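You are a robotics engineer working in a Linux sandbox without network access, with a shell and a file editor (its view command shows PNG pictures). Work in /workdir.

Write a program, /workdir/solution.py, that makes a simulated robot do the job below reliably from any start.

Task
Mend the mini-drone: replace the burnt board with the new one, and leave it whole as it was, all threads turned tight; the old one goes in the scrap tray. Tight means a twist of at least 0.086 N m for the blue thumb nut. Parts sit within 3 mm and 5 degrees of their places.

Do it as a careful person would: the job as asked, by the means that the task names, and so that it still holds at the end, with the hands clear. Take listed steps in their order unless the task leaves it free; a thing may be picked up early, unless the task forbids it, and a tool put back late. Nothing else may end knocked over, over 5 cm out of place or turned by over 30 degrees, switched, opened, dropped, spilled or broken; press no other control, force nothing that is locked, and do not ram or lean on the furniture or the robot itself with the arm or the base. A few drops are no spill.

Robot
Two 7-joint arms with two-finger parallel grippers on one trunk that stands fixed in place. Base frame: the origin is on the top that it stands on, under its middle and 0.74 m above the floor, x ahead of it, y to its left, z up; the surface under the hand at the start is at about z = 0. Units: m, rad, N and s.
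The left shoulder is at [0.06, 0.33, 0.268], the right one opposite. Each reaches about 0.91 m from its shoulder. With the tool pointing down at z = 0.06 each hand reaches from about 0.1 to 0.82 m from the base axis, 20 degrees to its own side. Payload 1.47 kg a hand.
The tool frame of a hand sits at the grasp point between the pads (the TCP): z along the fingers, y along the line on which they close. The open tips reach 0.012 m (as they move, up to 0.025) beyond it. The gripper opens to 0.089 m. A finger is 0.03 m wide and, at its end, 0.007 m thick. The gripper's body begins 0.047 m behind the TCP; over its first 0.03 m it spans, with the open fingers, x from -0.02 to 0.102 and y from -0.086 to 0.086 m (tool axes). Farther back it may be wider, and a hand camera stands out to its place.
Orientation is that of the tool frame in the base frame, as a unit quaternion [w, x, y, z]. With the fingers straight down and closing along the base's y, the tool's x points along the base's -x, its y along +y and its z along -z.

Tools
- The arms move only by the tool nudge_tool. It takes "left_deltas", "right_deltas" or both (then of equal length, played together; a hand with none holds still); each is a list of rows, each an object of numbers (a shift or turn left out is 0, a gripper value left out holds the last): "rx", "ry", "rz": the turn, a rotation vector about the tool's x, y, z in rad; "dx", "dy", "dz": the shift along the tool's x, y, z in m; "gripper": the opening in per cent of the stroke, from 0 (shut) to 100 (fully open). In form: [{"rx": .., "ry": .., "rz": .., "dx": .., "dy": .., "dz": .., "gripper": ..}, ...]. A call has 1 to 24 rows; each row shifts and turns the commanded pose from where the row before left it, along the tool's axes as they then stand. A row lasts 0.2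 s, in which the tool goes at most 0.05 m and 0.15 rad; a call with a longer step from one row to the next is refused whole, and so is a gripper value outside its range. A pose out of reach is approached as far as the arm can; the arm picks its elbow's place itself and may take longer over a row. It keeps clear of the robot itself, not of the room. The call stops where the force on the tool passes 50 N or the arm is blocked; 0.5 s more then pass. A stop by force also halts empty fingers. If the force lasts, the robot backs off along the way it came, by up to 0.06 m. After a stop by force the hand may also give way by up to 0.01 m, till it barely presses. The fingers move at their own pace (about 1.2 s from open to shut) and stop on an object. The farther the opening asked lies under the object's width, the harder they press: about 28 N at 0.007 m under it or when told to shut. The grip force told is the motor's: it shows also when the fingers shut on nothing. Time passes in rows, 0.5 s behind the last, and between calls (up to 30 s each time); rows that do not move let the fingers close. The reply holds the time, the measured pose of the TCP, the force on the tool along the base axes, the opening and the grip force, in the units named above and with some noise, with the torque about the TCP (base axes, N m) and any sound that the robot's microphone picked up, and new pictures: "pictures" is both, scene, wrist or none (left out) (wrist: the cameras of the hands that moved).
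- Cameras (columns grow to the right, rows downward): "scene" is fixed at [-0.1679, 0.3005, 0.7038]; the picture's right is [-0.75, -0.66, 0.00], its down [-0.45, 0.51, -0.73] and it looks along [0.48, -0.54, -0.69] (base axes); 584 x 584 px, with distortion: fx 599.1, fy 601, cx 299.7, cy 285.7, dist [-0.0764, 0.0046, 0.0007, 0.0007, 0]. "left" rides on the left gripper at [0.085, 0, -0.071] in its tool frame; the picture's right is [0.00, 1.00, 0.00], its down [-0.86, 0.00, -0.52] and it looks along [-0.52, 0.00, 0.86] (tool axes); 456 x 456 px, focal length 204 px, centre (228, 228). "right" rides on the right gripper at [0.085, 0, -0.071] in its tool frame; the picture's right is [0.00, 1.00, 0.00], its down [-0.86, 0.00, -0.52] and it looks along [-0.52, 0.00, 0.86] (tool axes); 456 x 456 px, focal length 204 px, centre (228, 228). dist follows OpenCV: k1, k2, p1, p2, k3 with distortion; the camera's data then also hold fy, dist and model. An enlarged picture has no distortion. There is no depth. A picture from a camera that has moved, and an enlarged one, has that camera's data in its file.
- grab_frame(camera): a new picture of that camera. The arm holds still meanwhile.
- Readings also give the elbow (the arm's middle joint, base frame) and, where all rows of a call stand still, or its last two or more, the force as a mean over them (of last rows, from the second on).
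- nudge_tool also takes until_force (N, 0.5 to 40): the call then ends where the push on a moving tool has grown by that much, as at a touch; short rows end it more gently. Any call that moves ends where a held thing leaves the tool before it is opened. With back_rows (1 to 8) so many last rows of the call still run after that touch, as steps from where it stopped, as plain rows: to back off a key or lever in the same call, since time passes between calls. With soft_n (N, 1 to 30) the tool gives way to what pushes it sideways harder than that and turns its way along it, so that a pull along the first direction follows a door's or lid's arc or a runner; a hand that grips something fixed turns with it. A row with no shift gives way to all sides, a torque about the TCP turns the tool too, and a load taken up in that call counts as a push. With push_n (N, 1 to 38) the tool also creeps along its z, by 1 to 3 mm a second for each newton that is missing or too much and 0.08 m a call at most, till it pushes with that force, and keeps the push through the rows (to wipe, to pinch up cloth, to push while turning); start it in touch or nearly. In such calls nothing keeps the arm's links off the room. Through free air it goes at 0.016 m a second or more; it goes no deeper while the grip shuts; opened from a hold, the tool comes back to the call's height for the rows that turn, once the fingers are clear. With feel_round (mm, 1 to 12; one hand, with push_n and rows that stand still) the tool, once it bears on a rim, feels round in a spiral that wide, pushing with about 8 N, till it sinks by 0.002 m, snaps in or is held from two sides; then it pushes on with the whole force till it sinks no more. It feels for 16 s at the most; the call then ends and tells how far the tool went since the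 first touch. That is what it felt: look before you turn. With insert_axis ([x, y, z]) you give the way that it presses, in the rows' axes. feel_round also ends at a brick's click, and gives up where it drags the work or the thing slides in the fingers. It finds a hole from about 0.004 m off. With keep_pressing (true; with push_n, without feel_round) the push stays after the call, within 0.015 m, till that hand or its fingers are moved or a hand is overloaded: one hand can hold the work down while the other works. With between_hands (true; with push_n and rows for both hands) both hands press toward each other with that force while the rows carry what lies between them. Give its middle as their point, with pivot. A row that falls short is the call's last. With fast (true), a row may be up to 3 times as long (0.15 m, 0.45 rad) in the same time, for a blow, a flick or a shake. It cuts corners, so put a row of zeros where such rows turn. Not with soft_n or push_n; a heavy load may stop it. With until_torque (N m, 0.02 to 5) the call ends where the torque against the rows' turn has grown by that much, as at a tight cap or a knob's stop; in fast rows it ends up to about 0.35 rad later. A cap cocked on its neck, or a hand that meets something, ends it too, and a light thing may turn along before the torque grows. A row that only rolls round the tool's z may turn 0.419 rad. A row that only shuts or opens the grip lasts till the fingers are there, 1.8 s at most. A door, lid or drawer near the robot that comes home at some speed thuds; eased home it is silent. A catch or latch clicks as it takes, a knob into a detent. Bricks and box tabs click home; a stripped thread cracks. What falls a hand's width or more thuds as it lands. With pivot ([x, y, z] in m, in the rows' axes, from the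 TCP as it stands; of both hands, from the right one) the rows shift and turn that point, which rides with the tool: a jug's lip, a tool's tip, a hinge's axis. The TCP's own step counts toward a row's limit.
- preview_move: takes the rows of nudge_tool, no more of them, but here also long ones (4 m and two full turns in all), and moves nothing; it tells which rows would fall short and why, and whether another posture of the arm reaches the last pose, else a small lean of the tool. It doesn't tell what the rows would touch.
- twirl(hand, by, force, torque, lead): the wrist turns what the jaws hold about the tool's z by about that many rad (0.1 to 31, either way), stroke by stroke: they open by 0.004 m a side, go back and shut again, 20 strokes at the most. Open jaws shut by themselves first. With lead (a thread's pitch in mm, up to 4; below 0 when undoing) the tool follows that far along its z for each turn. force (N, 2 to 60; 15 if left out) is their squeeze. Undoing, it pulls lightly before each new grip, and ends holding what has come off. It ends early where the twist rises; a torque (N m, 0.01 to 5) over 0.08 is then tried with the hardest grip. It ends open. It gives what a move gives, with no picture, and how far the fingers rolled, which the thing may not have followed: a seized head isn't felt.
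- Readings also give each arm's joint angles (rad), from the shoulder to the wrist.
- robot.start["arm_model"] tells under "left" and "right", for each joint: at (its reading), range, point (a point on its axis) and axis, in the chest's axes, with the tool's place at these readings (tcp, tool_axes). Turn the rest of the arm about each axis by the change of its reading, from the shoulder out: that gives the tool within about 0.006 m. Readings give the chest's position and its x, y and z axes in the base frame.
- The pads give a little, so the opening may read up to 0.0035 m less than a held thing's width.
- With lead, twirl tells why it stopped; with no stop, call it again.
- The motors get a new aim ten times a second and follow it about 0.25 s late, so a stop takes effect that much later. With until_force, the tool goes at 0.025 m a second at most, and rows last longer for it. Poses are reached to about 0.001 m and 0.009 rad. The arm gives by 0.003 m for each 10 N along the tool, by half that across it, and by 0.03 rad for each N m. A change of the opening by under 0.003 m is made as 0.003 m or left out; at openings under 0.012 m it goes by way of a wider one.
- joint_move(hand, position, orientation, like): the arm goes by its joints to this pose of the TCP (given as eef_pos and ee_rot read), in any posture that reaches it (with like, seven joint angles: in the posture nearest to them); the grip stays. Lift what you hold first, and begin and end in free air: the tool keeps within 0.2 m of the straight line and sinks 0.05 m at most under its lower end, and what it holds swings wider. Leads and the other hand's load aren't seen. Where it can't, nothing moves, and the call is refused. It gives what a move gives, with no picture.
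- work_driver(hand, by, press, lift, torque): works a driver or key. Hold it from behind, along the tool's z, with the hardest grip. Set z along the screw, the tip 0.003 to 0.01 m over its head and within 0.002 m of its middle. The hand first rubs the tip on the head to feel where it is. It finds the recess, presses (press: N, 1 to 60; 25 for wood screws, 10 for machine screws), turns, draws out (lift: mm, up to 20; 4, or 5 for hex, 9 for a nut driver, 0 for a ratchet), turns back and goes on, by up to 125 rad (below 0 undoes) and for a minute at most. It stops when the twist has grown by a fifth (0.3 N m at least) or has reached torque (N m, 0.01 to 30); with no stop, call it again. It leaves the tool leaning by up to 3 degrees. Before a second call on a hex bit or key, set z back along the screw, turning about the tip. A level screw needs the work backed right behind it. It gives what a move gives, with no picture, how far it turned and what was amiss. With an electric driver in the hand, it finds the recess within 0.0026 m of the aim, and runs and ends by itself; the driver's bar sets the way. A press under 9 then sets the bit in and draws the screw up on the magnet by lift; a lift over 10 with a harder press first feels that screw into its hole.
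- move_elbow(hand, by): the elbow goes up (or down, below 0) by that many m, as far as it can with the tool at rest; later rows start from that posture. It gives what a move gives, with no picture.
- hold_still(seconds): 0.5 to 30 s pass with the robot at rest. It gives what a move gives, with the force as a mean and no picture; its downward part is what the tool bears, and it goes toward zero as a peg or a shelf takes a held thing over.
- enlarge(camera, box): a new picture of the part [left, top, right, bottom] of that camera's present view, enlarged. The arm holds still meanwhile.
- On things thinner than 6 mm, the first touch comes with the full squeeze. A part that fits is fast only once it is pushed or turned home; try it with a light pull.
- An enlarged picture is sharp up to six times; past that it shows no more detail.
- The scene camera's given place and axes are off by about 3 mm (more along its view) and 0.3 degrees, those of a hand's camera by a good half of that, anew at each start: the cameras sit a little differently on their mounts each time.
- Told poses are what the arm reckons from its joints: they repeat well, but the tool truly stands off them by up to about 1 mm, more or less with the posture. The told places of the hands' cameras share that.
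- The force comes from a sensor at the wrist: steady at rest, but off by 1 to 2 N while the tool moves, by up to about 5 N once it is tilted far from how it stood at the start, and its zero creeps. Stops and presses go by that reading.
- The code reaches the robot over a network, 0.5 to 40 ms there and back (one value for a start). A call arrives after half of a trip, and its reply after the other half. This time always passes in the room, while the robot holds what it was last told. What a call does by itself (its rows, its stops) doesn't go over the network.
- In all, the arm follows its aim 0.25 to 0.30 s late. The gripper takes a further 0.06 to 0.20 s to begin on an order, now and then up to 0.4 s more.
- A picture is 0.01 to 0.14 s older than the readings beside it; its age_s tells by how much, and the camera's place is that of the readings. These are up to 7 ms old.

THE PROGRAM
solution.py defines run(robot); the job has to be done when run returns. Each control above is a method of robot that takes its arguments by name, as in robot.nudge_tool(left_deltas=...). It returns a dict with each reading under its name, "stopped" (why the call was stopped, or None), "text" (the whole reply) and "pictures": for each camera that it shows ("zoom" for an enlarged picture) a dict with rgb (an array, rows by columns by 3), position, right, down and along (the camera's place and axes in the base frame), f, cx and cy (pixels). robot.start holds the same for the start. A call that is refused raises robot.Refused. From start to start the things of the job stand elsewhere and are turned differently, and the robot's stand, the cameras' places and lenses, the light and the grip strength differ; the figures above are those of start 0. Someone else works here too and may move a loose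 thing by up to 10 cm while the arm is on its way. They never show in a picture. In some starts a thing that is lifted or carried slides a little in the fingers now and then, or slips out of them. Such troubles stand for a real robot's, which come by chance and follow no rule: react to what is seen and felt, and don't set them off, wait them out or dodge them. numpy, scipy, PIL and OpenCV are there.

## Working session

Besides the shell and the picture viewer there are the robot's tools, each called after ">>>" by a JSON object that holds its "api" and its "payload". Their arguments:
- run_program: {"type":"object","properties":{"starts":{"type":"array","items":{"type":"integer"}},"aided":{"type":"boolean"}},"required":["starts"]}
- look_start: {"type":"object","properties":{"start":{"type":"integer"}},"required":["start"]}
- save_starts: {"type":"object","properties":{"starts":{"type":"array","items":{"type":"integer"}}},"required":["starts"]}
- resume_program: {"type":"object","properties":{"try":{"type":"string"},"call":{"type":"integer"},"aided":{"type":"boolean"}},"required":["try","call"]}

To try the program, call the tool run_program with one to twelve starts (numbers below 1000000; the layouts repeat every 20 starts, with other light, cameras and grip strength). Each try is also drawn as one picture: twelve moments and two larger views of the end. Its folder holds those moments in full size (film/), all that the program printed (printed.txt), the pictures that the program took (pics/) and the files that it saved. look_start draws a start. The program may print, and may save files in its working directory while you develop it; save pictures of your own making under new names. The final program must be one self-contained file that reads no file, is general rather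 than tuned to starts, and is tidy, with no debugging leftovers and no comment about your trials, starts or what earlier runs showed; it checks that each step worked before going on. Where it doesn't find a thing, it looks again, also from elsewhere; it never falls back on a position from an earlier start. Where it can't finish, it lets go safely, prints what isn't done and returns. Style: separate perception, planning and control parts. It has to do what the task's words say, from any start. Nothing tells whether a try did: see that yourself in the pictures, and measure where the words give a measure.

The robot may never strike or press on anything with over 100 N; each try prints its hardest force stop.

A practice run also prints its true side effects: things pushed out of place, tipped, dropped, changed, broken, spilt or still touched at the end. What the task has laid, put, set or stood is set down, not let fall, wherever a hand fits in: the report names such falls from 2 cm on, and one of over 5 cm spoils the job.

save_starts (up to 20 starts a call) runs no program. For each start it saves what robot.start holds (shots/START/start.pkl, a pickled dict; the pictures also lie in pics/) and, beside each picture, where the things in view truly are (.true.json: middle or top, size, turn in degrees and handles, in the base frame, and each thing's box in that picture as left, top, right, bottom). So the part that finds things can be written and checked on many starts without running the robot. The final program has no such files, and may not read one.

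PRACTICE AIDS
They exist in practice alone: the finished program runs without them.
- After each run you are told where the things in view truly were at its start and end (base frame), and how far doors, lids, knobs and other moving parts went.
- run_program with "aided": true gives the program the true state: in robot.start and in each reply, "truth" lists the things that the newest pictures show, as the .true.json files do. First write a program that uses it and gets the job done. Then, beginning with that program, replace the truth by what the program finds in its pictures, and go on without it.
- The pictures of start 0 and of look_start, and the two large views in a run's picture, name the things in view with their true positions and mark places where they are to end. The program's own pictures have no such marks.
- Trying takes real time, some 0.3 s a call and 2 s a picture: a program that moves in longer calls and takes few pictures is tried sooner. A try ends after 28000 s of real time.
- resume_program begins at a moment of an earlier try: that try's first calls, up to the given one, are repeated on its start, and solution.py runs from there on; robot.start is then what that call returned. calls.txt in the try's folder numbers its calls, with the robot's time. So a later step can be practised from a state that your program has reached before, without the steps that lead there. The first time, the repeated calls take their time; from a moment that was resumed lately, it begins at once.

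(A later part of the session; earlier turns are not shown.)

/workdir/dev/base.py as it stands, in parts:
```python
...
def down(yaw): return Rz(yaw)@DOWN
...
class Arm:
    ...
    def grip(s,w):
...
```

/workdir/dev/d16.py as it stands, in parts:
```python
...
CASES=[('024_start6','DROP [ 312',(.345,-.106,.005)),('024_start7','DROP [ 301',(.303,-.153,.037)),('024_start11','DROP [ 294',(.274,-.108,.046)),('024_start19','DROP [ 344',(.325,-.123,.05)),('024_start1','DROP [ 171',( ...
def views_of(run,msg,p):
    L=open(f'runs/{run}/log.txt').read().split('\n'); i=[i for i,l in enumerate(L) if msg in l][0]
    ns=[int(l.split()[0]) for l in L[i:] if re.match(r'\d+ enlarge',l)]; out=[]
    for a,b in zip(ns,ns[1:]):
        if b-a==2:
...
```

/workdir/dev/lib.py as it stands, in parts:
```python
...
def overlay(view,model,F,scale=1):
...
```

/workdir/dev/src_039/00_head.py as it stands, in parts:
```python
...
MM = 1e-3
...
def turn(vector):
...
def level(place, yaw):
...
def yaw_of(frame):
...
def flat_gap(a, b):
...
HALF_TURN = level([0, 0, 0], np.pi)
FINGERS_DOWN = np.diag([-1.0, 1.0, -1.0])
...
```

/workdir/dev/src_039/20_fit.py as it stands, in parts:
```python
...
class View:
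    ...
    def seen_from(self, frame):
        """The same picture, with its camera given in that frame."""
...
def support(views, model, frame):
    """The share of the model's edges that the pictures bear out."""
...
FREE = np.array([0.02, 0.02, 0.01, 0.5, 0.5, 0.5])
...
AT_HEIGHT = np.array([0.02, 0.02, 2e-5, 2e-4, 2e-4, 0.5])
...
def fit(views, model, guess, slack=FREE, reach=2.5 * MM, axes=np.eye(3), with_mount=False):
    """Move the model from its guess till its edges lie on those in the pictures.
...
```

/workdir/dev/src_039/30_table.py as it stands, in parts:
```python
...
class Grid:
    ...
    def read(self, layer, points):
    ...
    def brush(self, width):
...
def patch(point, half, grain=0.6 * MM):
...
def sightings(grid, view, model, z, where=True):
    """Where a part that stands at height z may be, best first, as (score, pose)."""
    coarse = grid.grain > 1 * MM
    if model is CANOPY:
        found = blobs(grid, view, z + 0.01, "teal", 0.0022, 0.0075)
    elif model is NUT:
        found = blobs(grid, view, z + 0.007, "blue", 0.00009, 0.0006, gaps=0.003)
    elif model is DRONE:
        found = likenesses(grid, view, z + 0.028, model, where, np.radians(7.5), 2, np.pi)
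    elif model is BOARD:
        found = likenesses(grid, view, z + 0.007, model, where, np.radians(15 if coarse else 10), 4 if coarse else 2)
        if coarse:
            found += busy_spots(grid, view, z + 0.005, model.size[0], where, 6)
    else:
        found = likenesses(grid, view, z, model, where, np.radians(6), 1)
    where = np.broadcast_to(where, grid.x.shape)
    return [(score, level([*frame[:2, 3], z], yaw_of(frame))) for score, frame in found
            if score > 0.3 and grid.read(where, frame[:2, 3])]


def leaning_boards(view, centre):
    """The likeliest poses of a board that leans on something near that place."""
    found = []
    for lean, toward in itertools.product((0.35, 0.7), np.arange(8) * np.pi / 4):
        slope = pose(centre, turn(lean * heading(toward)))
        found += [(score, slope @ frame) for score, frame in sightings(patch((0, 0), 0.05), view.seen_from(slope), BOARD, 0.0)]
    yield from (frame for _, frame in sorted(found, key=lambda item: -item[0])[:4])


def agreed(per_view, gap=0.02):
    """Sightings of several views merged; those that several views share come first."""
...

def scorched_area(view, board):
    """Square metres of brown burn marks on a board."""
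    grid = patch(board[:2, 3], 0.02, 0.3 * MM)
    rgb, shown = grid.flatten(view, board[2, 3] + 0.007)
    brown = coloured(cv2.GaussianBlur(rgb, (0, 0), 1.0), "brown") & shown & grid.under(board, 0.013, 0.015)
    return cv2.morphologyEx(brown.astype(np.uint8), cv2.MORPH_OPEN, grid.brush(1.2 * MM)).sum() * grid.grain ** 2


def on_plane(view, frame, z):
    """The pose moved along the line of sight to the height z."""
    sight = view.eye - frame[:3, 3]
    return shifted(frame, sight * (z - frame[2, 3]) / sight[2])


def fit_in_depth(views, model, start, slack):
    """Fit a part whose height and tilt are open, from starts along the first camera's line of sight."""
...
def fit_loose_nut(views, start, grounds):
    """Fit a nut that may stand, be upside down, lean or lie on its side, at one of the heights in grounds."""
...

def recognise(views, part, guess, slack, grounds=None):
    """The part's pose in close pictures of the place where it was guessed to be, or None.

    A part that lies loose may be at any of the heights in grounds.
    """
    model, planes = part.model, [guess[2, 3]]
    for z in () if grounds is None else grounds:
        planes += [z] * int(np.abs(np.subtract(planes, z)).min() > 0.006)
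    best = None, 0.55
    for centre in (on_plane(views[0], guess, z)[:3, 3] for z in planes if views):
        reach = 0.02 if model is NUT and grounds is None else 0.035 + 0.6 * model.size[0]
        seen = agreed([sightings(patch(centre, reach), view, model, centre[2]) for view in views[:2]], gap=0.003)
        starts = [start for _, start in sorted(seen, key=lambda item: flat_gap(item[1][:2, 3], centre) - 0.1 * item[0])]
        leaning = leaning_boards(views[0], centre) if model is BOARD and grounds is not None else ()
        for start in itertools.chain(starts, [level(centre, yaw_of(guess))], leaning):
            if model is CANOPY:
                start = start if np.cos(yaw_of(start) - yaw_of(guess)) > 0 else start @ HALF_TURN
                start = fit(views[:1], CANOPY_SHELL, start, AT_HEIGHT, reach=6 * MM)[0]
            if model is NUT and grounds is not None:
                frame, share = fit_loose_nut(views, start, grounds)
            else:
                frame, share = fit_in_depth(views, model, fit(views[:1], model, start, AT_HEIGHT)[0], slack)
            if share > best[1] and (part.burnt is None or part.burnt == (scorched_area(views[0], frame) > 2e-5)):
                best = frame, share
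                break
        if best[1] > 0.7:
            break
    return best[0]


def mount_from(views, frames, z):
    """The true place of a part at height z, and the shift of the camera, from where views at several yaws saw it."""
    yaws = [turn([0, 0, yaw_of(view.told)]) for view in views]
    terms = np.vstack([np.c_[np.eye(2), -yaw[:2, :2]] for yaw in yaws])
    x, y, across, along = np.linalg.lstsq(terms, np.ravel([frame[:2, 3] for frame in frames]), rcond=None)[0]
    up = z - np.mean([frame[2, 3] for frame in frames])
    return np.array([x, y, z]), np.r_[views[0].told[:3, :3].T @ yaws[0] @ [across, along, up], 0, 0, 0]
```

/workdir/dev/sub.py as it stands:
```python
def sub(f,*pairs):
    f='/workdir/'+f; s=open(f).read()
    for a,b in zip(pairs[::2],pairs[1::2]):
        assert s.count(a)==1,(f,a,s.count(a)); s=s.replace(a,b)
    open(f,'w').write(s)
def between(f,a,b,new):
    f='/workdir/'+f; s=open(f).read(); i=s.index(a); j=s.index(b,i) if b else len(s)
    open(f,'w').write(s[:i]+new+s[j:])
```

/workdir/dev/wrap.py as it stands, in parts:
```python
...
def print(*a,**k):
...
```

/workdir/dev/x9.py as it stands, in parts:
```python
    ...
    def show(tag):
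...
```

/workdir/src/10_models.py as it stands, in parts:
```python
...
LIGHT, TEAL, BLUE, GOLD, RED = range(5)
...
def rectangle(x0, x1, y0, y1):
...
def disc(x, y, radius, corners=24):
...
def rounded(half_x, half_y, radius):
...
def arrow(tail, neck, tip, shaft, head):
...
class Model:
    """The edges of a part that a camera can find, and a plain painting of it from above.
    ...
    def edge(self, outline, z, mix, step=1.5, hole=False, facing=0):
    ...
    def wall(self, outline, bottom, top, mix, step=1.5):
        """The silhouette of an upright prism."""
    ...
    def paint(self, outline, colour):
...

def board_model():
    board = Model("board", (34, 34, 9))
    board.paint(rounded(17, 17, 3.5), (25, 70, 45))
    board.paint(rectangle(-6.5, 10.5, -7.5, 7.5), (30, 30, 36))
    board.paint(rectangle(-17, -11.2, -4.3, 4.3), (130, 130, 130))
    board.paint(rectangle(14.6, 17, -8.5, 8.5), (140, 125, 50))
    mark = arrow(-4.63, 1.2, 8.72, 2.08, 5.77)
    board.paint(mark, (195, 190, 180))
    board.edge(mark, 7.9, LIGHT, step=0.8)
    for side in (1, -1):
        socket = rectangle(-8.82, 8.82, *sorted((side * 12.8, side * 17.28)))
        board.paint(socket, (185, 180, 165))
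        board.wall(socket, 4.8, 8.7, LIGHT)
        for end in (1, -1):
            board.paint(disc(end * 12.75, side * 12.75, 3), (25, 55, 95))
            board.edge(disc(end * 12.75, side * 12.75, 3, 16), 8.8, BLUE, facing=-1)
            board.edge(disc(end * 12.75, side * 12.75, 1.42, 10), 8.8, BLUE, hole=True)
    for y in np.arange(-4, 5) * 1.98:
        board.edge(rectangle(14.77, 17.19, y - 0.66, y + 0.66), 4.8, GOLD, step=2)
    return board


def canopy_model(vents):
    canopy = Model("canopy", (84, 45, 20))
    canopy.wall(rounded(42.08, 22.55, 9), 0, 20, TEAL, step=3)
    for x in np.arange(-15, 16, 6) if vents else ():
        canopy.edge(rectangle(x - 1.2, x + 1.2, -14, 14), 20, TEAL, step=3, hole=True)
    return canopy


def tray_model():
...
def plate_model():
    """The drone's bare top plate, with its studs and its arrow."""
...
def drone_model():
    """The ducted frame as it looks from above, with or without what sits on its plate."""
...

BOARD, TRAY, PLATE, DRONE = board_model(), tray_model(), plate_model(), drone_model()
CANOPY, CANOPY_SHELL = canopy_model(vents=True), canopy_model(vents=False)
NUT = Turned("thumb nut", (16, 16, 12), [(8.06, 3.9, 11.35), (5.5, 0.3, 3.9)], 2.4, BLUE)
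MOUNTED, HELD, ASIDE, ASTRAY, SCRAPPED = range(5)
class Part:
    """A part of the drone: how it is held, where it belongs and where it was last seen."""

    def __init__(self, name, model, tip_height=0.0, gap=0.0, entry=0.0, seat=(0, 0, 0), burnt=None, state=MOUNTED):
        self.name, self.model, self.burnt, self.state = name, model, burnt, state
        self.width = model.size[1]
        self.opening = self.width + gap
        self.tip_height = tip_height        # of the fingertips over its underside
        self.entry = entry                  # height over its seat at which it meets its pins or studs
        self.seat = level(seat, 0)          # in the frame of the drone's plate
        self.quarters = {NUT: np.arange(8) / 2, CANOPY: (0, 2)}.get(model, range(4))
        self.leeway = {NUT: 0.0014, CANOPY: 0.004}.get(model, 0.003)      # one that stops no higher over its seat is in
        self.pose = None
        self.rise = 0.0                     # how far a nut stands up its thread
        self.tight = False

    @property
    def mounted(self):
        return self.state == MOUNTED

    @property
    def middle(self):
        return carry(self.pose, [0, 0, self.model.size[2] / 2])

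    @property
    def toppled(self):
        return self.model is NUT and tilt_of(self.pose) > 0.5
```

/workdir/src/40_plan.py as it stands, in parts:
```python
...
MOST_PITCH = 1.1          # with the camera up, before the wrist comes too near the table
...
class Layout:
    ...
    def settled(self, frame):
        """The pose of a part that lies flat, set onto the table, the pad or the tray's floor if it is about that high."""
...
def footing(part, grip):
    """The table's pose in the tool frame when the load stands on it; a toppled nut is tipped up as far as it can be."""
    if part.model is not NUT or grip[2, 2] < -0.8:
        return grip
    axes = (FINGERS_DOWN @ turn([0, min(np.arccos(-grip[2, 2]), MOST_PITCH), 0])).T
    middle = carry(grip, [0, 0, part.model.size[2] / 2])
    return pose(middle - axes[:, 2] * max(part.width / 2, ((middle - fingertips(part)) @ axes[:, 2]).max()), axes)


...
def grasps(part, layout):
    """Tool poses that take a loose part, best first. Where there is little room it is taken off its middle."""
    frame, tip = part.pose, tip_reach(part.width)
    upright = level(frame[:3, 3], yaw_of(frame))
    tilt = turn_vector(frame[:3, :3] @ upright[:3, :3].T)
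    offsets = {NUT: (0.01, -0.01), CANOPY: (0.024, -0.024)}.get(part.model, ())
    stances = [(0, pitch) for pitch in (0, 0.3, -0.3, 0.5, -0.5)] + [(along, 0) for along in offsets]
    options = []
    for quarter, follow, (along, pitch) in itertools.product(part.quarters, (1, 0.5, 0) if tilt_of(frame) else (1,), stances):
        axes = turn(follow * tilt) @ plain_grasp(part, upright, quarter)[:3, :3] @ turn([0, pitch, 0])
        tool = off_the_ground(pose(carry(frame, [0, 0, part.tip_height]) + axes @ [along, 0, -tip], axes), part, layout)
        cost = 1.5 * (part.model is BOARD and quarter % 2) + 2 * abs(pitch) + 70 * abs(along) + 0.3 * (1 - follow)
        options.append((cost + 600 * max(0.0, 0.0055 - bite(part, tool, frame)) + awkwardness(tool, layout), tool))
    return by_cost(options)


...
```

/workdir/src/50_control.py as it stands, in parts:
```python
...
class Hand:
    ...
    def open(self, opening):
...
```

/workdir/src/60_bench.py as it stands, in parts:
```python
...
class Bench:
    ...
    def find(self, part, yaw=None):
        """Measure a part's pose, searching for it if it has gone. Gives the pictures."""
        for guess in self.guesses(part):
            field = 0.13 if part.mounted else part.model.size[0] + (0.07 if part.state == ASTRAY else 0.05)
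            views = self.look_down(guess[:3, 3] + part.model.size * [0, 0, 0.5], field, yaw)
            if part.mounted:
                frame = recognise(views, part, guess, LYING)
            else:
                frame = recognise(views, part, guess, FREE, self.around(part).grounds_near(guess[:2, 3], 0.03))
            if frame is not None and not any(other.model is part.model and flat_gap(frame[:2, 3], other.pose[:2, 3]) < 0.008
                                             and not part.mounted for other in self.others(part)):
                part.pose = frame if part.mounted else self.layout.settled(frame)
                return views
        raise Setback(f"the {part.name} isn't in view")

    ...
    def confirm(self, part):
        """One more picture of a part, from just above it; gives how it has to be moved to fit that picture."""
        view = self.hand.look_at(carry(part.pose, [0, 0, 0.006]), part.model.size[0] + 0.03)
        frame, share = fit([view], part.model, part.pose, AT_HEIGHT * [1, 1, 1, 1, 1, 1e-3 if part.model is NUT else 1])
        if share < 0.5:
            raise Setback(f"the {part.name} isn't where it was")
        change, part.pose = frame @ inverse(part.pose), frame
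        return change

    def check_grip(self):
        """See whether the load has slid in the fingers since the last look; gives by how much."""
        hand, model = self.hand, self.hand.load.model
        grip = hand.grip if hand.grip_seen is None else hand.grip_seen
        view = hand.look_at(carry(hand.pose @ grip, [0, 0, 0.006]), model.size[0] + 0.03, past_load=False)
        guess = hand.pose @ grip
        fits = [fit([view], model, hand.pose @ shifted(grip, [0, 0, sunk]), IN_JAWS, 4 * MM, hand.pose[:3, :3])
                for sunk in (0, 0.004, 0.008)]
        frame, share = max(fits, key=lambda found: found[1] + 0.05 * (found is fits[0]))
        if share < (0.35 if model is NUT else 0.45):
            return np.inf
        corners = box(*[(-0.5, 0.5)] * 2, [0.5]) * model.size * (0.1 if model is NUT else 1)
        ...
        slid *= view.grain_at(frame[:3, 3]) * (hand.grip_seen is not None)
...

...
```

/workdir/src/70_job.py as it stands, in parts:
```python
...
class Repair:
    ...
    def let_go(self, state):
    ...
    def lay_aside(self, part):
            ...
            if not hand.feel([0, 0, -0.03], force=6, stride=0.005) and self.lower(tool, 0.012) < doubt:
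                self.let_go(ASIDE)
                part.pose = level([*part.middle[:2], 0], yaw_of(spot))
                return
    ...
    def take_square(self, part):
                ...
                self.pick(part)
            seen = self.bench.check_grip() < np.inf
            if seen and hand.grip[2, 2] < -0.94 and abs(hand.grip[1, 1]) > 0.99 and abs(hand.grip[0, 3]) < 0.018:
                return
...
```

```bash
cd /workdir; for r in 016 017 018 019 020 021 022 025 026 027 039; do echo "$r: $(ls -d runs/${r}_* 2>/dev/null | wc -l) runs; $(grep -H 'slipped' runs/${r}_*/printed.txt 2>/dev/null | sed 's/runs.....start//; s/.printed.txt:[^:]*: the//; s/ slipped.*//' | tr '\n' ';')"; done; cat dev/d16.py | head -30; cat dev/d17.py | head -40; cat dev/x8.py
```

```text
016: 4 runs; 7 second nut;
017: 1 runs; 
018: 8 runs; 
019: 12 runs; 
020: 12 runs; 8 canopy;
021: 12 runs; 0 new board;2 first nut;
022: 10 runs; 
025: 12 runs; 25 new board;
026: 12 runs; 34 canopy;39 canopy;39 second nut;39 second nut;
027: 12 runs; 103 burnt board;103 burnt board;108 canopy;111 new board;
039: 3 runs; 
exec(open('dev/d15.py').read().split("def job")[0])
CASES=[('024_start6','DROP [ 312',(.345,-.106,.005)),('024_start7','DROP [ 301',(.303,-.153,.037)),('024_start11','DROP [ 294',(.274,-.108,.046)),('024_start19','DROP [ 344',(.325,-.123,.05)),('024_start1','DROP [ 171',(.194,-.279,.017))]
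def views_of(run,msg,p):
    L=open(f'runs/{run}/log.txt').read().split('\n'); i=[i for i,l in enumerate(L) if msg in l][0]
    ns=[int(l.split()[0]) for l in L[i:] if re.match(r'\d+ enlarge',l)]; out=[]
    for a,b in zip(ns,ns[1:]):
        if b-a==2:
            vs=[View(pic(run,n),mount(run)) for n in (a,b)]
            off=max(np.abs(v.project(np.array(p))-228).max() for v in vs)
            if off<170: out.append((off,(a,b),vs))
    return out
if __name__=='__main__':
    ims=[]
    for run,msg,p in CASES:
        o=sorted(views_of(run,msg,p),key=lambda x:x[0]); print(run,[(round(x[0]),x[1]) for x in o])
        if o: ims+=[v.rgb for v in o[0][2]]
    show(ims,4)
exec(open('dev/d16.py').read().split("if __name__=='__main__':\n    ims=[]\n    for run,msg")[0])
from scipy.optimize import least_squares
def under(p):
    m=Model('under',(34,34,9)); sx0,sx1,sy,sz,pz,gz,cx0,cx1,cy,cz,hb=p
    for side in(1,-1):
        m.wall(rectangle(*sorted((side*sx0,side*sx1)),-sy,sy),pz,sz,LIGHT)
        for end in(1,-1):
            m.edge(disc(end*12.75,side*12.75,3,16),gz,BLUE,facing=-1); m.edge(disc(end*12.75,side*12.75,1.42,10),gz,BLUE,hole=True)
    m.edge(rectangle(cx0,cx1,-cy,cy),cz,TEAL,hole=True,facing=-1); m.edge(rectangle(cx0,cx1,-cy,cy),pz,TEAL,hole=True,facing=1)
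    return m
p=np.array([12.8,17.28,8.82,8.9,5.8,8.9,-8,8,8,8,17.])
data=[]
for (run,msg,c),yaw,z in zip(CASES[:2],(64,34),(0,0.032)):
    for off,ns,vs in sorted(views_of(run,msg,c),key=lambda x:x[0])[:3]:
        best=max((fit(vs,under(p),level([c[0],c[1],z],np.radians(yaw+k*90)),FREE,3*MM) for k in range(2)),key=lambda x:x[1]); data.append([vs,best[0]]); print(run,ns,P(best[0]),best[1])
for it in range(4):
    m=under(p); E=[[find_edges(v,m,F,1.2*MM) for v in vs] for vs,F in data]; n0=len(m.samples)
    def res(q):
        mm=under(q); out=[]
        for (vs,F),es in zip(data,E):
            for v,e in zip(vs,es):
                a=m.edges_from(carry(inverse(F),v.eye))[0]; A=np.array(m.samples)[:,:3]; idx=[np.argmin(np.linalg.norm(A-x,axis=1)) for x in e[0]]
                B=np.array(mm.samples)[:,:3] if len(mm.samples)==n0 else A
                out.append(edge_misses(v,F,(B[idx],*e[1:]))[e[3]]*1e3)
        return np.r_[np.concatenate(out),(q-p)*0.1]
    p=least_squares(res,p,loss='cauchy',f_scale=0.2,diff_step=1e-5,max_nfev=6).x; print(p)
    for d in data: d[1],q=fit(d[0],under(p),d[1],FREE); print('  ',P(d[1]),round(q,2),end='')
    print()
show([overlay(v,under(p),F,2)[200:750,200:750] for vs,F in data[::3] for v in vs],4)

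def run(robot):
    rng=np.random.default_rng(int(abs(robot.start['pictures']['scene']['position'][0])*1e7))
    MODE=rng.choice(['board','board','canopy']); print(MODE)
    robot=_Proxy(robot); repair=Repair(robot); hand,bench=repair.hand,repair.bench
    def attempt(name,action,*parts,most=3):
        for k in range(most):
            try:
                if k: repair.back_off()
                hand.raise_elbow()
                if k and k%2==0: repair.start_afresh()
                action(*parts); print('done',name,_N[0]); return True
            except (Trouble,robot.Refused) as t: print(name,t,_N[0])
        return False
    def truth(name):
        r=robot.grab_frame(camera='left')
        return [(np.round(np.array(t['centre'])*1e3).tolist(),t['yaw'],t['tilt']) for t in r['truth'] if t['name']==name]
    attempt('look',repair.look_over)
    part={'nut':bench.nuts[0],'board':bench.new_board,'canopy':bench.canopy}[MODE]
    for n in bench.nuts+[bench.canopy]*(MODE=='board'): attempt('off',repair.take_off,n)
    if MODE=='board': attempt('scrap',repair.scrap,bench.old_board)
    if not attempt('take',repair.take_square,part): return
    for trial in range(3):
        D=bench.drone[:3,3]
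        if MODE=='nut':
            ps=parking_poses(part,hand.grip,tool_yaw(hand.pose),bench.around(part),D[:2],[]); T=ps[rng.integers(len(ps)//12)]
        else:
            T=tool_pose(D+rng.uniform(0,0.1)*heading(rng.uniform(-2,2)),easy_yaw(D)+rng.uniform(-1,1))
        T=T.copy(); T[2,3]=rng.choice([0.08,0.11,0.135]) if MODE=='nut' else 0.135
        if MODE=='nut': T[2,3]=rng.choice([0.06,0.075,0.09]); T=T@pose(axes=turn([rng.uniform(-.2,.2),rng.uniform(0.3,.6),0]))
        try: hand.go(T)
        except Setback as e: print('test go',e)
        yaw=yaw_of(hand.pose@hand.grip)
        hand.open(hand.width+0.006); hand.play([{}]*5); hand.play([jaws(0)])
        part.state,part.pose=ASTRAY,level([*hand.pose[:2,3],0],yaw)
        repair.back_off()
        print('DROP',(T[:3,3]*1e3).round(),truth({'nut':'blue thumb nut','board':'new board','canopy':'drone canopy'}[MODE]),_N[0])
        if not attempt('recover',repair.take_square,part): break
        print('HELD',truth({'nut':'blue thumb nut','board':'new board','canopy':'drone canopy'}[MODE]))
    repair.finish()
```

```bash
cd /workdir; cat dev/d15.py | head -30; python dev/d17.py 2>&1 | tail -8 | cut -c1-330
```

```text
exec(open('dev/d5.py').read().split("if __name__")[0])
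import time
from multiprocessing import Pool
def pairs(run,a,b):
    L=open(f'runs/{run}/log.txt').read().split('\n')
    try:
        i=[i for i,l in enumerate(L) if a in l][0]; j=[j for j,l in enumerate(L) if j>i and b in l][0]
    except IndexError: return []
    ns=[int(l.split()[0]) for l in L[i:j] if re.match(r'\d+ enlarge',l)]
    return [(x,y) for x,y in zip(ns,ns[1:]) if y-x==2]
def job(a):
    run,ns,p,gr=a; cv2.setNumThreads(1)
    vs=[View(pic(run,n),mount(run)) for n in ns]
    c=vs[0].eye+vs[0].camera[:3,:3]@[*((228-vs[0].centre)/vs[0].focal),1]*1; s=c-vs[0].eye; c=vs[0].eye+s*(gr[0]+0.0065-vs[0].eye[2])/s[2]
    if flat_gap(c,p)>0.04: return None
    t=time.process_time(); F=recognise(vs,Part('b',BOARD,burnt=False),level([*c[:2],gr[0]+0.002],0),FREE,np.array(gr))
    return f"{run} {ns} {P(F) if F is not None else None} {support(vs,BOARD,F) if F is not None else 0:.2f} cpu {time.process_time()-t:.1f}"
if __name__=='__main__':
    jobs=[]; seen=set()
    for run,ns,p,D in pickle.load(open('dev/cases.pkl','rb')):
        if run in seen or int(run.split('start')[1])%20 not in (1,4,9,11): continue
        seen.add(run); jobs+=[(run,x,p,[0,0.008]) for x in pairs(run,'done: scrap','held_as')]
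    jobs+=[('024_start3',x,np.array([.296,-.082]),[0,.03,.033]) for x in pairs('024_start3','DROP [297',"isn't in view")]
    for r in Pool(4).map(job,jobs):
        if r: print(r)
[12.8  17.28  8.82  8.9   5.8   8.9  -8.    8.    8.    8.   17.  ]
   [344.85 -105.42 0.76] y153.5 t0.4 0.59   [345.25 -105.35 1.39] y153.7 t1.2 0.49   [344.90 -105.12 0.12] y153.7 t0.8 0.65   [304.05 -151.34 32.90] y124.4 t0.2 0.63   [304.26 -150.99 33.63] y124.4 t0.9 0.63   [304.26 -151.06 32.86] y124.5 t0.3 0.62
[12.8  17.28  8.82  8.9   5.8   8.9  -8.    8.    8.    8.   17.  ]
   [344.85 -105.42 0.74] y153.5 t0.4 0.59   [345.25 -105.35 1.39] y153.7 t1.2 0.5   [344.90 -105.12 0.12] y153.7 t0.8 0.65   [304.04 -151.35 32.88] y124.4 t0.1 0.63   [304.26 -150.99 33.63] y124.4 t0.9 0.63   [304.25 -151.05 32.87] y124.5 t0.4 0.62
[12.8  17.28  8.82  8.9   5.8   8.9  -8.    8.    8.    8.   17.  ]
   [344.85 -105.42 0.74] y153.5 t0.4 0.59   [345.26 -105.35 1.39] y153.7 t1.3 0.5   [344.91 -105.12 0.13] y153.7 t0.9 0.65   [304.04 -151.34 32.89] y124.4 t0.1 0.63   [304.26 -150.99 33.63] y124.4 t0.9 0.63   [304.25 -151.07 32.84] y124.5 t0.3 0.62
[12.8  17.28  8.82  8.9   5.8   8.9  -8.    8.    8.    8.   17.  ]
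   [344.85 -105.42 0.76] y153.5 t0.4 0.59   [345.27 -105.35 1.40] y153.7 t1.3 0.49   [344.91 -105.11 0.14] y153.7 t0.9 0.65   [304.04 -151.35 32.88] y124.4 t0.1 0.63   [304.25 -150.99 33.63] y124.4 t0.9 0.63   [304.24 -151.07 32.83] y124.5 t0.3 0.61
```

View /workdir/view/a.png

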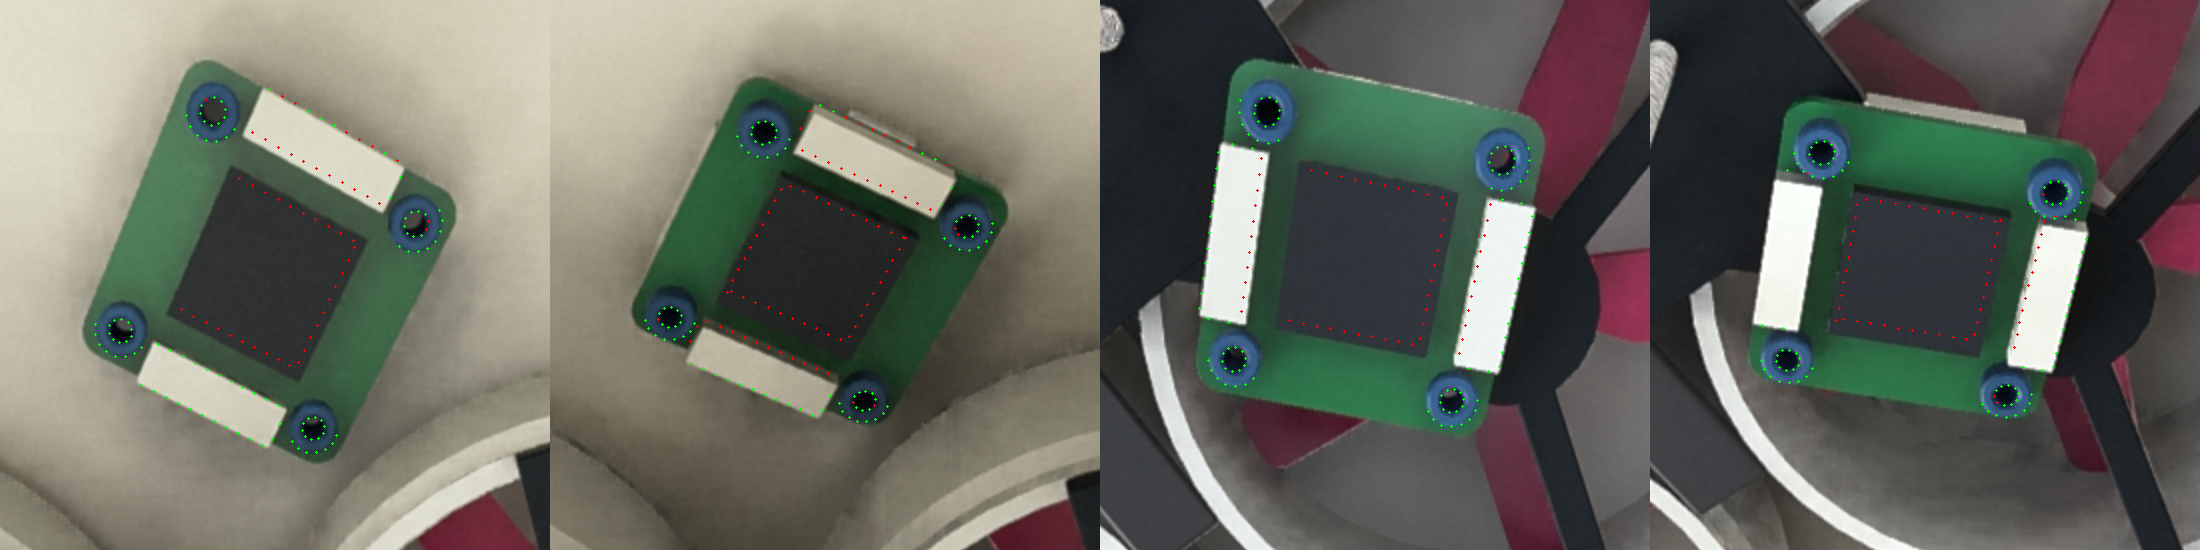

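```bash
cd /workdir; cp -r src dev/src_041; cat > dev/ed.py <<'E'
from sub import *
between('src/10_models.py','def board_model():','def canopy_model','''def board_face(socket_start, socket_foot):
    """What both faces of a board have: two white sockets and four blue grommets."""
    face = Model("board", (34, 34, 9))
    face.paint(rounded(17, 17, 3.5), (25, 70, 45))
    for side in (1, -1):
        socket = rectangle(-8.82, 8.82, *sorted((side * socket_start, side * 17.28)))
        face.paint(socket, (185, 180, 165))
        face.wall(socket, socket_foot, 8.7, LIGHT)
        for end in (1, -1):
            face.paint(disc(end * 12.75, side * 12.75, 3), (25, 55, 95))
            face.edge(disc(end * 12.75, side * 12.75, 3, 16), 8.8, BLUE, facing=-1)
            face.edge(disc(end * 12.75, side * 12.75, 1.42, 10), 8.8, BLUE, hole=True)
    return face


def board_model():
    board = board_face(12.8, 4.8)
    board.paint(rectangle(-6.5, 10.5, -7.5, 7.5), (30, 30, 36))
    board.paint(rectangle(-17, -11.2, -4.3, 4.3), (130, 130, 130))
    board.paint(rectangle(14.6, 17, -8.5, 8.5), (140, 125, 50))
    mark = arrow(-4.63, 1.2, 8.72, 2.08, 5.77)
    board.paint(mark, (195, 190, 180))
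    board.edge(mark, 7.9, LIGHT, step=0.8)
    for y in np.arange(-4, 5) * 1.98:
        board.edge(rectangle(14.77, 17.19, y - 0.66, y + 0.66), 4.8, GOLD, step=2)
    return board


def board_back_model():
    """A board that lies on its face."""
    back = board_face(12.0, 5.8)
    for z, facing in ((8.0, -1), (5.8, 1)):
        back.edge(rectangle(-8.8, 8.8, -8.8, 8.8), z, TEAL, hole=True, facing=facing)
    return back


''')
sub('src/10_models.py','BOARD, TRAY, PLATE, DRONE = board_model(), tray_model(), plate_model(), drone_model()\n',
 'TRAY, PLATE, DRONE = tray_model(), plate_model(), drone_model()\nBOARD, BOARD_BACK = board_model(), board_back_model()\n')
E
cd dev && python ed.py; cd ..; cat > dev/d22.py <<'E'
exec(open('dev/d16.py').read().split("if __name__=='__main__':\n    ims=[]\n    for run,msg")[0])
def mk(s0,sf,cx,cy,ct,cf,mode):
    b=board_face(s0,sf); n=len(b.samples)
    for z,f in ((ct,-mode),(cf,mode)): b.edge(rectangle(-cx,cx,-cy,cy),z,TEAL,hole=True,facing=f)
    return b
data=[]
for (run,msg,c),yaw,z in zip(CASES[:2],(64,34),(0,0.032)):
    for off,ns,vs in sorted(views_of(run,msg,c),key=lambda x:x[0])[:3]:
        best=max((fit(vs,BOARD_BACK,level([c[0],c[1],z],np.radians(yaw+k*90)),FREE,3*MM) for k in range(2)),key=lambda x:x[1]); data.append([vs,best[0]])
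        print(run,ns,P(best[0]),round(best[1],2),'top model',[round(fit(vs,BOARD,best[0]@level([0,0,0],k*np.pi/2),FREE)[1],2) for k in range(4)])
p=[12.0,5.8,8.8,8.8,8.0,5.8,1]
def score(p): m=mk(*p); return np.mean([support(vs,m,F) for vs,F in data])
print('modes',score(p),score(p[:6]+[-1]))
p[6]=max((1,-1),key=lambda m:score(p[:6]+[m]))
for it in range(2):
    for i in range(6):
        vals=p[i]+np.arange(-8,9)*(0.1 if i in(0,2,3) else 0.25); s=np.array([score(p[:i]+[v]+p[i+1:]) for v in vals]); p[i]=float(np.round(vals[s>s.max()-0.004].mean(),2))
    print(p,score(p))
show([overlay(v,mk(*p),F,2)[200:750,200:750] for vs,F in data[::3] for v in vs],4)
E
python dev/d22.py
```

```text
024_start6 (242, 244) [344.79 -105.44 0.80] y63.5 t0.3 0.74 top model [np.float64(0.48), np.float64(0.34), np.float64(0.48), np.float64(0.38)]
024_start6 (300, 302) [345.11 -105.37 1.50] y63.7 t0.8 0.62 top model [np.float64(0.43), np.float64(0.3), np.float64(0.43), np.float64(0.32)]
024_start6 (390, 392) [344.87 -105.06 0.38] y63.6 t0.3 0.74 top model [np.float64(0.46), np.float64(0.34), np.float64(0.46), np.float64(0.37)]
024_start7 (465, 467) [304.14 -151.41 33.18] y34.5 t0.6 0.8 top model [np.float64(0.46), np.float64(0.39), np.float64(0.46), np.float64(0.35)]
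024_start7 (401, 403) [304.36 -151.02 33.91] y34.5 t0.8 0.79 top model [np.float64(0.47), np.float64(0.39), np.float64(0.47), np.float64(0.37)]
024_start7 (343, 345) [304.33 -151.11 33.16] y34.5 t0.2 0.77 top model [np.float64(0.46), np.float64(0.38), np.float64(0.46), np.float64(0.34)]
modes 0.7428152248985582 0.8584348329139996
[12.2, 6.98, 8.75, 8.75, 8.5, 6.18, -1] 0.9148182230802006
[12.15, 8.6, 8.75, 8.75, 8.5, 6.18, -1] 0.9480889744906055
```

```bash
cd /workdir; cat > dev/ed.py <<'E'
from sub import *
sub('src/10_models.py','''    back = board_face(12.0, 5.8)
    for z, facing in ((8.0, -1), (5.8, 1)):
        back.edge(rectangle(-8.8, 8.8, -8.8, 8.8), z, TEAL, hole=True, facing=facing)
''','''    back = board_face(12.15, 8.6)
    for z, facing in ((8.5, 1), (6.2, -1)):
        back.edge(rectangle(-8.75, 8.75, -8.75, 8.75), z, TEAL, hole=True, facing=facing)
''','''        self.pose = None
''','''        self.pose = None
        self.face = model                   # the side of it that is uppermost
''','''    @property
    def toppled(self):''','''    @property
    def faces(self):
        """The sides that may be uppermost."""
        return [BOARD, BOARD_BACK] if self.model is BOARD and self.state == ASTRAY else [self.face]

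    @property
    def toppled(self):''')
sub('src/30_table.py','''                frame, share = fit_in_depth(views, model, fit(views[:1], model, start, AT_HEIGHT)[0], slack)
            if share > best[1] and (part.burnt is None or part.burnt == (scorched_area(views[0], frame) > 2e-5)):
''','''                frame, share = max((fit_in_depth(views, face, fit(views[:1], face, start, AT_HEIGHT)[0], slack)
                                    for face in part.faces), key=lambda found: found[1])
            if share > best[1] and (face_seen(views, part, frame) is not BOARD or part.burnt == scorched(views[0], frame)):
''','''def scorched_area(view, board):
    """Square metres of brown burn marks on a board."""
''','''def scorched(view, board):
    """Whether a board has brown burn marks."""
''','''grid.brush(1.2 * MM)).sum() * grid.grain ** 2
''','''grid.brush(1.2 * MM)).sum() * grid.grain ** 2 > 2e-5


def face_seen(views, part, frame):
    return max(part.faces, key=lambda face: support(views, face, frame))
''')
sub('src/60_bench.py','''                part.pose = frame if part.mounted else self.layout.settled(frame)
''','''                part.face = face_seen(views, part, frame)
                part.pose = frame if part.mounted else self.layout.settled(frame)
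''','''fit([view], part.model, part.pose, AT_HEIGHT''','''fit([view], part.face, part.pose, AT_HEIGHT''',
'''        hand, model = self.hand, self.hand.load.model
''','''        hand, model = self.hand, self.hand.load.face
''')
sub('src/40_plan.py','''    """The table's pose in the tool frame when the load stands on it; a toppled nut is tipped up as far as it can be."""
    if part.model is not NUT or grip[2, 2] < -0.8:
        return grip
    axes = (FINGERS_DOWN @ turn([0, min(np.arccos(-grip[2, 2]), MOST_PITCH), 0])).T
''','''    """The table's pose in the tool frame when the load stands on it.

    A toppled nut, or a board that is face down, is tipped as far as it can be, so that it falls the right way up.
    """
    if part.face is not BOARD_BACK and (part.model is not NUT or grip[2, 2] < -0.8):
        return grip
    pitch = min(np.arccos(-grip[2, 2]), MOST_PITCH) if part.model is NUT else MOST_PITCH
    axes = (FINGERS_DOWN @ turn([0, pitch, 0])).T
''','''    """Tool poses that take a loose part, best first. Where there is little room it is taken off its middle."""
''','''    """Tool poses that take a loose part, best first.

    Where there is little room it is taken off its middle. A board that has to be turned over is taken camera down.
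    """
''','''    stances = [(0, pitch) for pitch in (0, 0.3, -0.3, 0.5, -0.5)] + [(along, 0) for along in offsets]
    options = []
    for quarter, follow, (along, pitch) in itertools''','''    stances = [(2 * abs(pitch), 0, pitch) for pitch in (0, 0.3, -0.3, 0.5, -0.5)] + [(70 * abs(along), along, 0) for along in offsets]
    if part.face is BOARD_BACK and not part.burnt:
        stances.append((-3, -0.009, -0.6))
    options = []
    for quarter, follow, (cost, along, pitch) in itertools''','''        cost = 1.5 * (part.model is BOARD and quarter % 2) + 2 * abs(pitch) + 70 * abs(along) + 0.3 * (1 - follow)
''','''        cost += 1.5 * (part.model is BOARD and quarter % 2) + 0.3 * (1 - follow)
''')
sub('src/70_job.py','''                self.let_go(ASIDE)
                part.pose = level''','''                self.let_go(ASTRAY if part.face is BOARD_BACK else ASIDE)
                part.pose = level''','''            seen = self.bench.check_grip() < np.inf
            if seen and''','''            face_up = part.face is part.model and self.bench.check_grip() < np.inf
            if face_up and''')
E
cd dev && python ed.py; cd ..; grep -n "scorched_area" -r src dev/wrap.py; cat > dev/d23.py <<'E'
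exec(open('dev/d16.py').read().split("if __name__=='__main__':\n    ims=[]\n    for run,msg")[0])
GR=[[0],[0,.03,.033],[0,.03,.033,.061],[0,.03,.033,.061],[0,.004,.022,.03]]
def job(a):
    k,i=a; run,msg,c=CASES[k]; cv2.setNumThreads(1)
    o=sorted(views_of(run,msg,c),key=lambda x:x[0])
    if i>=len(o): return None
    off,ns,vs=o[i]
    part=Part('b',BOARD,0.0018,0.012,burnt=False,state=ASTRAY); t=time.process_time()
    cc=vs[0].eye+vs[0].camera[:3,:3]@[*((228-vs[0].centre)/vs[0].focal),1]; s=cc-vs[0].eye; cc=vs[0].eye+s*(0.0065-vs[0].eye[2])/s[2]
    F=recognise(vs,part,level([*cc[:2],0.002],0),FREE,np.array(GR[k]))
    return f"{run} {ns} off {off:.0f} true {c} "+(f"{P(F)} back {face_seen(vs,part,F) is BOARD_BACK} {support(vs,face_seen(vs,part,F),F):.2f}" if F is not None else 'None')+f" cpu {time.process_time()-t:.1f}"
for r in Pool(2).map(job,[(k,i) for k in range(5) for i in range(3)]):
    if r: print(r)
E
python dev/d23.py
```

```text
024_start6 (242, 244) off 7 true (0.345, -0.106, 0.005) [344.85 -105.47 0.95] y-116.4 t0.0 back True 0.91 cpu 1.3
024_start6 (300, 302) off 9 true (0.345, -0.106, 0.005) [345.10 -105.42 1.48] y-116.2 t0.0 back True 0.75 cpu 1.4
024_start6 (390, 392) off 20 true (0.345, -0.106, 0.005) [344.89 -105.13 0.34] y-116.4 t0.0 back True 0.97 cpu 1.3
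024_start7 (465, 467) off 9 true (0.303, -0.153, 0.037) [304.08 -151.31 33.02] y34.4 t0.0 back True 0.95 cpu 9.9
024_start7 (401, 403) off 10 true (0.303, -0.153, 0.037) [304.29 -151.01 33.67] y34.5 t0.0 back True 0.94 cpu 10.4
024_start7 (343, 345) off 11 true (0.303, -0.153, 0.037) [304.29 -150.99 33.06] y34.4 t0.0 back True 0.87 cpu 10.1
024_start11 (375, 377) off 19 true (0.274, -0.108, 0.046) None cpu 25.4
024_start11 (252, 254) off 20 true (0.274, -0.108, 0.046) None cpu 26.3
024_start11 (301, 303) off 21 true (0.274, -0.108, 0.046) None cpu 25.9
024_start19 (254, 256) off 47 true (0.325, -0.123, 0.05) None cpu 24.3
024_start19 (229, 231) off 137 true (0.325, -0.123, 0.05) None cpu 24.4
024_start19 (307, 309) off 143 true (0.325, -0.123, 0.05) None cpu 24.3
024_start1 (398, 400) off 51 true (0.194, -0.279, 0.017) None cpu 24.3
024_start1 (528, 530) off 62 true (0.194, -0.279, 0.017) None cpu 26.6
024_start1 (462, 464) off 63 true (0.194, -0.279, 0.017) None cpu 24.5
```

```bash
cd /workdir; for r in 11 19 1; do grep -h "DROP" runs/024_start$r/printed.txt | tail -1; done; python - <<'E'
exec(open('dev/d16.py').read().split("if __name__=='__main__':\n    ims=[]\n    for run,msg")[0])
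ims=[]
for run,msg,p in CASES[2:]:
    o=sorted(views_of(run,msg,p),key=lambda x:x[0]); ims+=[v.rgb for v in o[0][2]]
show([ims[i] for i in (0,2,4,1,3,5)],3)
E
```

```text
DROP [ 294. -117.  135.] [([274.0, -108.0, 46.0], 166.0, 152)] 228
DROP [ 344. -125.  135.] [([325.0, -123.0, 50.0], 172.0, 90)] 225
DROP [ 171. -270.  135.] [([194.0, -279.0, 17.0], 109.0, 90)] 394
```

View /workdir/view/a.png

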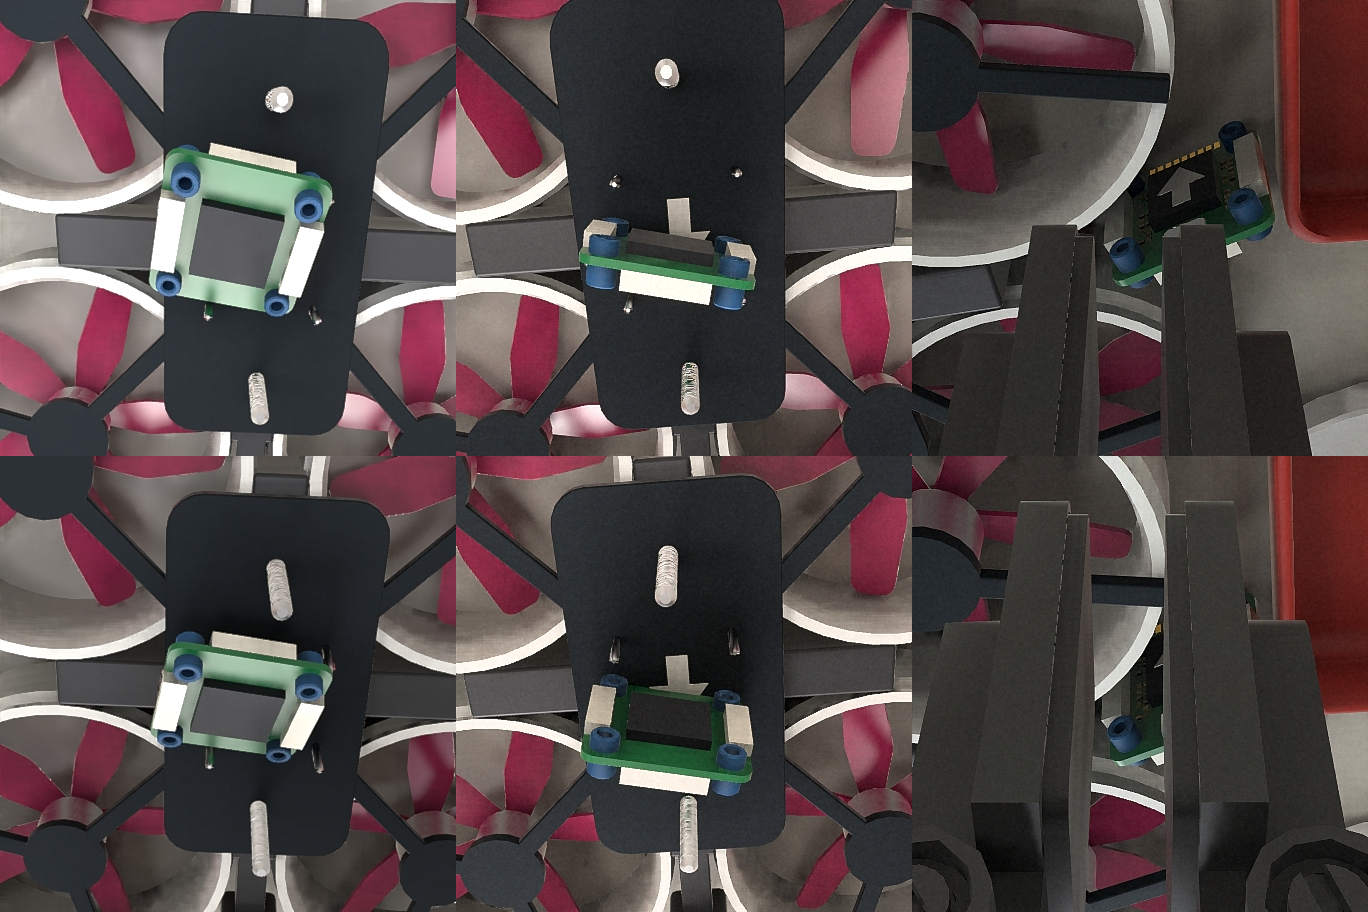

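```bash
cd /workdir; cat > dev/ed.py <<'E'
from sub import *
sub('src/10_models.py','''    for z, facing in ((8.5, 1), (6.2, -1)):
        back.edge(rectangle(-8.75, 8.75, -8.75, 8.75), z, TEAL, hole=True, facing=facing)
''','''    chip = rectangle(-8.75, 8.75, -8.75, 8.75)
    back.paint(chip, (30, 30, 36))
    back.edge(chip, 8.5, TEAL, hole=True, facing=1)
    back.edge(chip, 6.2, TEAL, hole=True, facing=-1)
''','BOARD, BOARD_BACK = board_model()','BOARD, BOARD_BACK = BOARD_FACES = board_model()',
'return [BOARD, BOARD_BACK] if self.model is BOARD and self.state == ASTRAY else [self.face]','return BOARD_FACES if self.model is BOARD and self.state == ASTRAY else (self.face,)')
sub('src/30_table.py','''    elif model is BOARD:
''','''    elif model in BOARD_FACES:
''','def leaning_boards(view, centre):','def leaning_boards(view, face, centre):','view.seen_from(slope), BOARD, 0.0)','view.seen_from(slope), face, 0.0)')
between('src/30_table.py','def face_seen','def on_plane','')
between('src/30_table.py','def recognise','def mount_from','''def recognise(views, part, guess, slack, grounds=None):
    """The part's pose in close pictures of the place where it was guessed to be, or None.

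    A part that lies loose may be at any of the heights in grounds.
    """
    planes = [guess[2, 3]]
    for z in () if grounds is None else grounds:
        planes += [z] * int(np.abs(np.subtract(planes, z)).min() > 0.006)
    best = None, 0.55
    for model, z in itertools.product(part.faces, planes if views else ()):
        centre = on_plane(views[0], guess, z)[:3, 3]
        reach = 0.02 if model is NUT and grounds is None else 0.035 + 0.6 * model.size[0]
        seen = agreed([sightings(patch(centre, reach), view, model, z) for view in views[:2]], gap=0.003)
        starts = [start for _, start in sorted(seen, key=lambda item: flat_gap(item[1][:2, 3], centre) - 0.1 * item[0])]
        leaning = leaning_boards(views[0], model, centre) if model in BOARD_FACES and grounds is not None else ()
        for start in itertools.chain(starts, [level(centre, yaw_of(guess))], leaning):
            if model is CANOPY:
                start = start if np.cos(yaw_of(start) - yaw_of(guess)) > 0 else start @ HALF_TURN
                start = fit(views[:1], CANOPY_SHELL, start, AT_HEIGHT, reach=6 * MM)[0]
            if model is NUT and grounds is not None:
                frame, share = fit_loose_nut(views, start, grounds)
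            else:
                frame, share = fit_in_depth(views, model, fit(views[:1], model, start, AT_HEIGHT)[0], slack)
            if share > best[1] and face_seen(views, part, frame) is model and (model is not BOARD or part.burnt == scorched(views[0], frame)):
                best = frame, share
                break
        if best[1] > 0.7:
            break
    return best[0]


''')
sub('src/30_table.py','''def recognise(''','''def face_seen(views, part, frame):
    return max(part.faces, key=lambda face: support(views, face, frame))


def recognise(''')
E
cd dev && python ed.py; cd ..; python dev/d23.py
```

```text
024_start6 (242, 244) off 7 true (0.345, -0.106, 0.005) [344.85 -105.47 0.95] y63.6 t0.0 back True 0.91 cpu 10.0
024_start6 (300, 302) off 9 true (0.345, -0.106, 0.005) [345.10 -105.42 1.48] y63.8 t0.0 back True 0.75 cpu 9.9
024_start6 (390, 392) off 20 true (0.345, -0.106, 0.005) [344.89 -105.15 0.33] y63.6 t0.0 back True 0.97 cpu 9.7
024_start7 (465, 467) off 9 true (0.303, -0.153, 0.037) [304.08 -151.31 33.02] y34.4 t0.0 back True 0.95 cpu 24.6
024_start7 (401, 403) off 10 true (0.303, -0.153, 0.037) [304.29 -151.01 33.67] y34.5 t0.0 back True 0.94 cpu 25.7
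024_start7 (343, 345) off 11 true (0.303, -0.153, 0.037) [304.29 -150.99 33.06] y34.4 t0.0 back True 0.87 cpu 26.9
024_start11 (375, 377) off 19 true (0.274, -0.108, 0.046) [276.97 -108.76 42.64] y166.9 t27.8 back True 0.87 cpu 32.5
024_start11 (252, 254) off 20 true (0.274, -0.108, 0.046) [277.26 -108.75 42.90] y166.8 t28.4 back True 0.93 cpu 32.4
024_start11 (301, 303) off 21 true (0.274, -0.108, 0.046) [276.86 -108.71 42.45] y166.8 t28.2 back True 0.95 cpu 31.6
024_start19 (254, 256) off 47 true (0.325, -0.123, 0.05) None cpu 45.9
024_start19 (229, 231) off 137 true (0.325, -0.123, 0.05) None cpu 47.2
024_start19 (307, 309) off 143 true (0.325, -0.123, 0.05) None cpu 48.4
024_start1 (398, 400) off 51 true (0.194, -0.279, 0.017) None cpu 46.8
024_start1 (528, 530) off 62 true (0.194, -0.279, 0.017) None cpu 49.5
024_start1 (462, 464) off 63 true (0.194, -0.279, 0.017) None cpu 49.1
```

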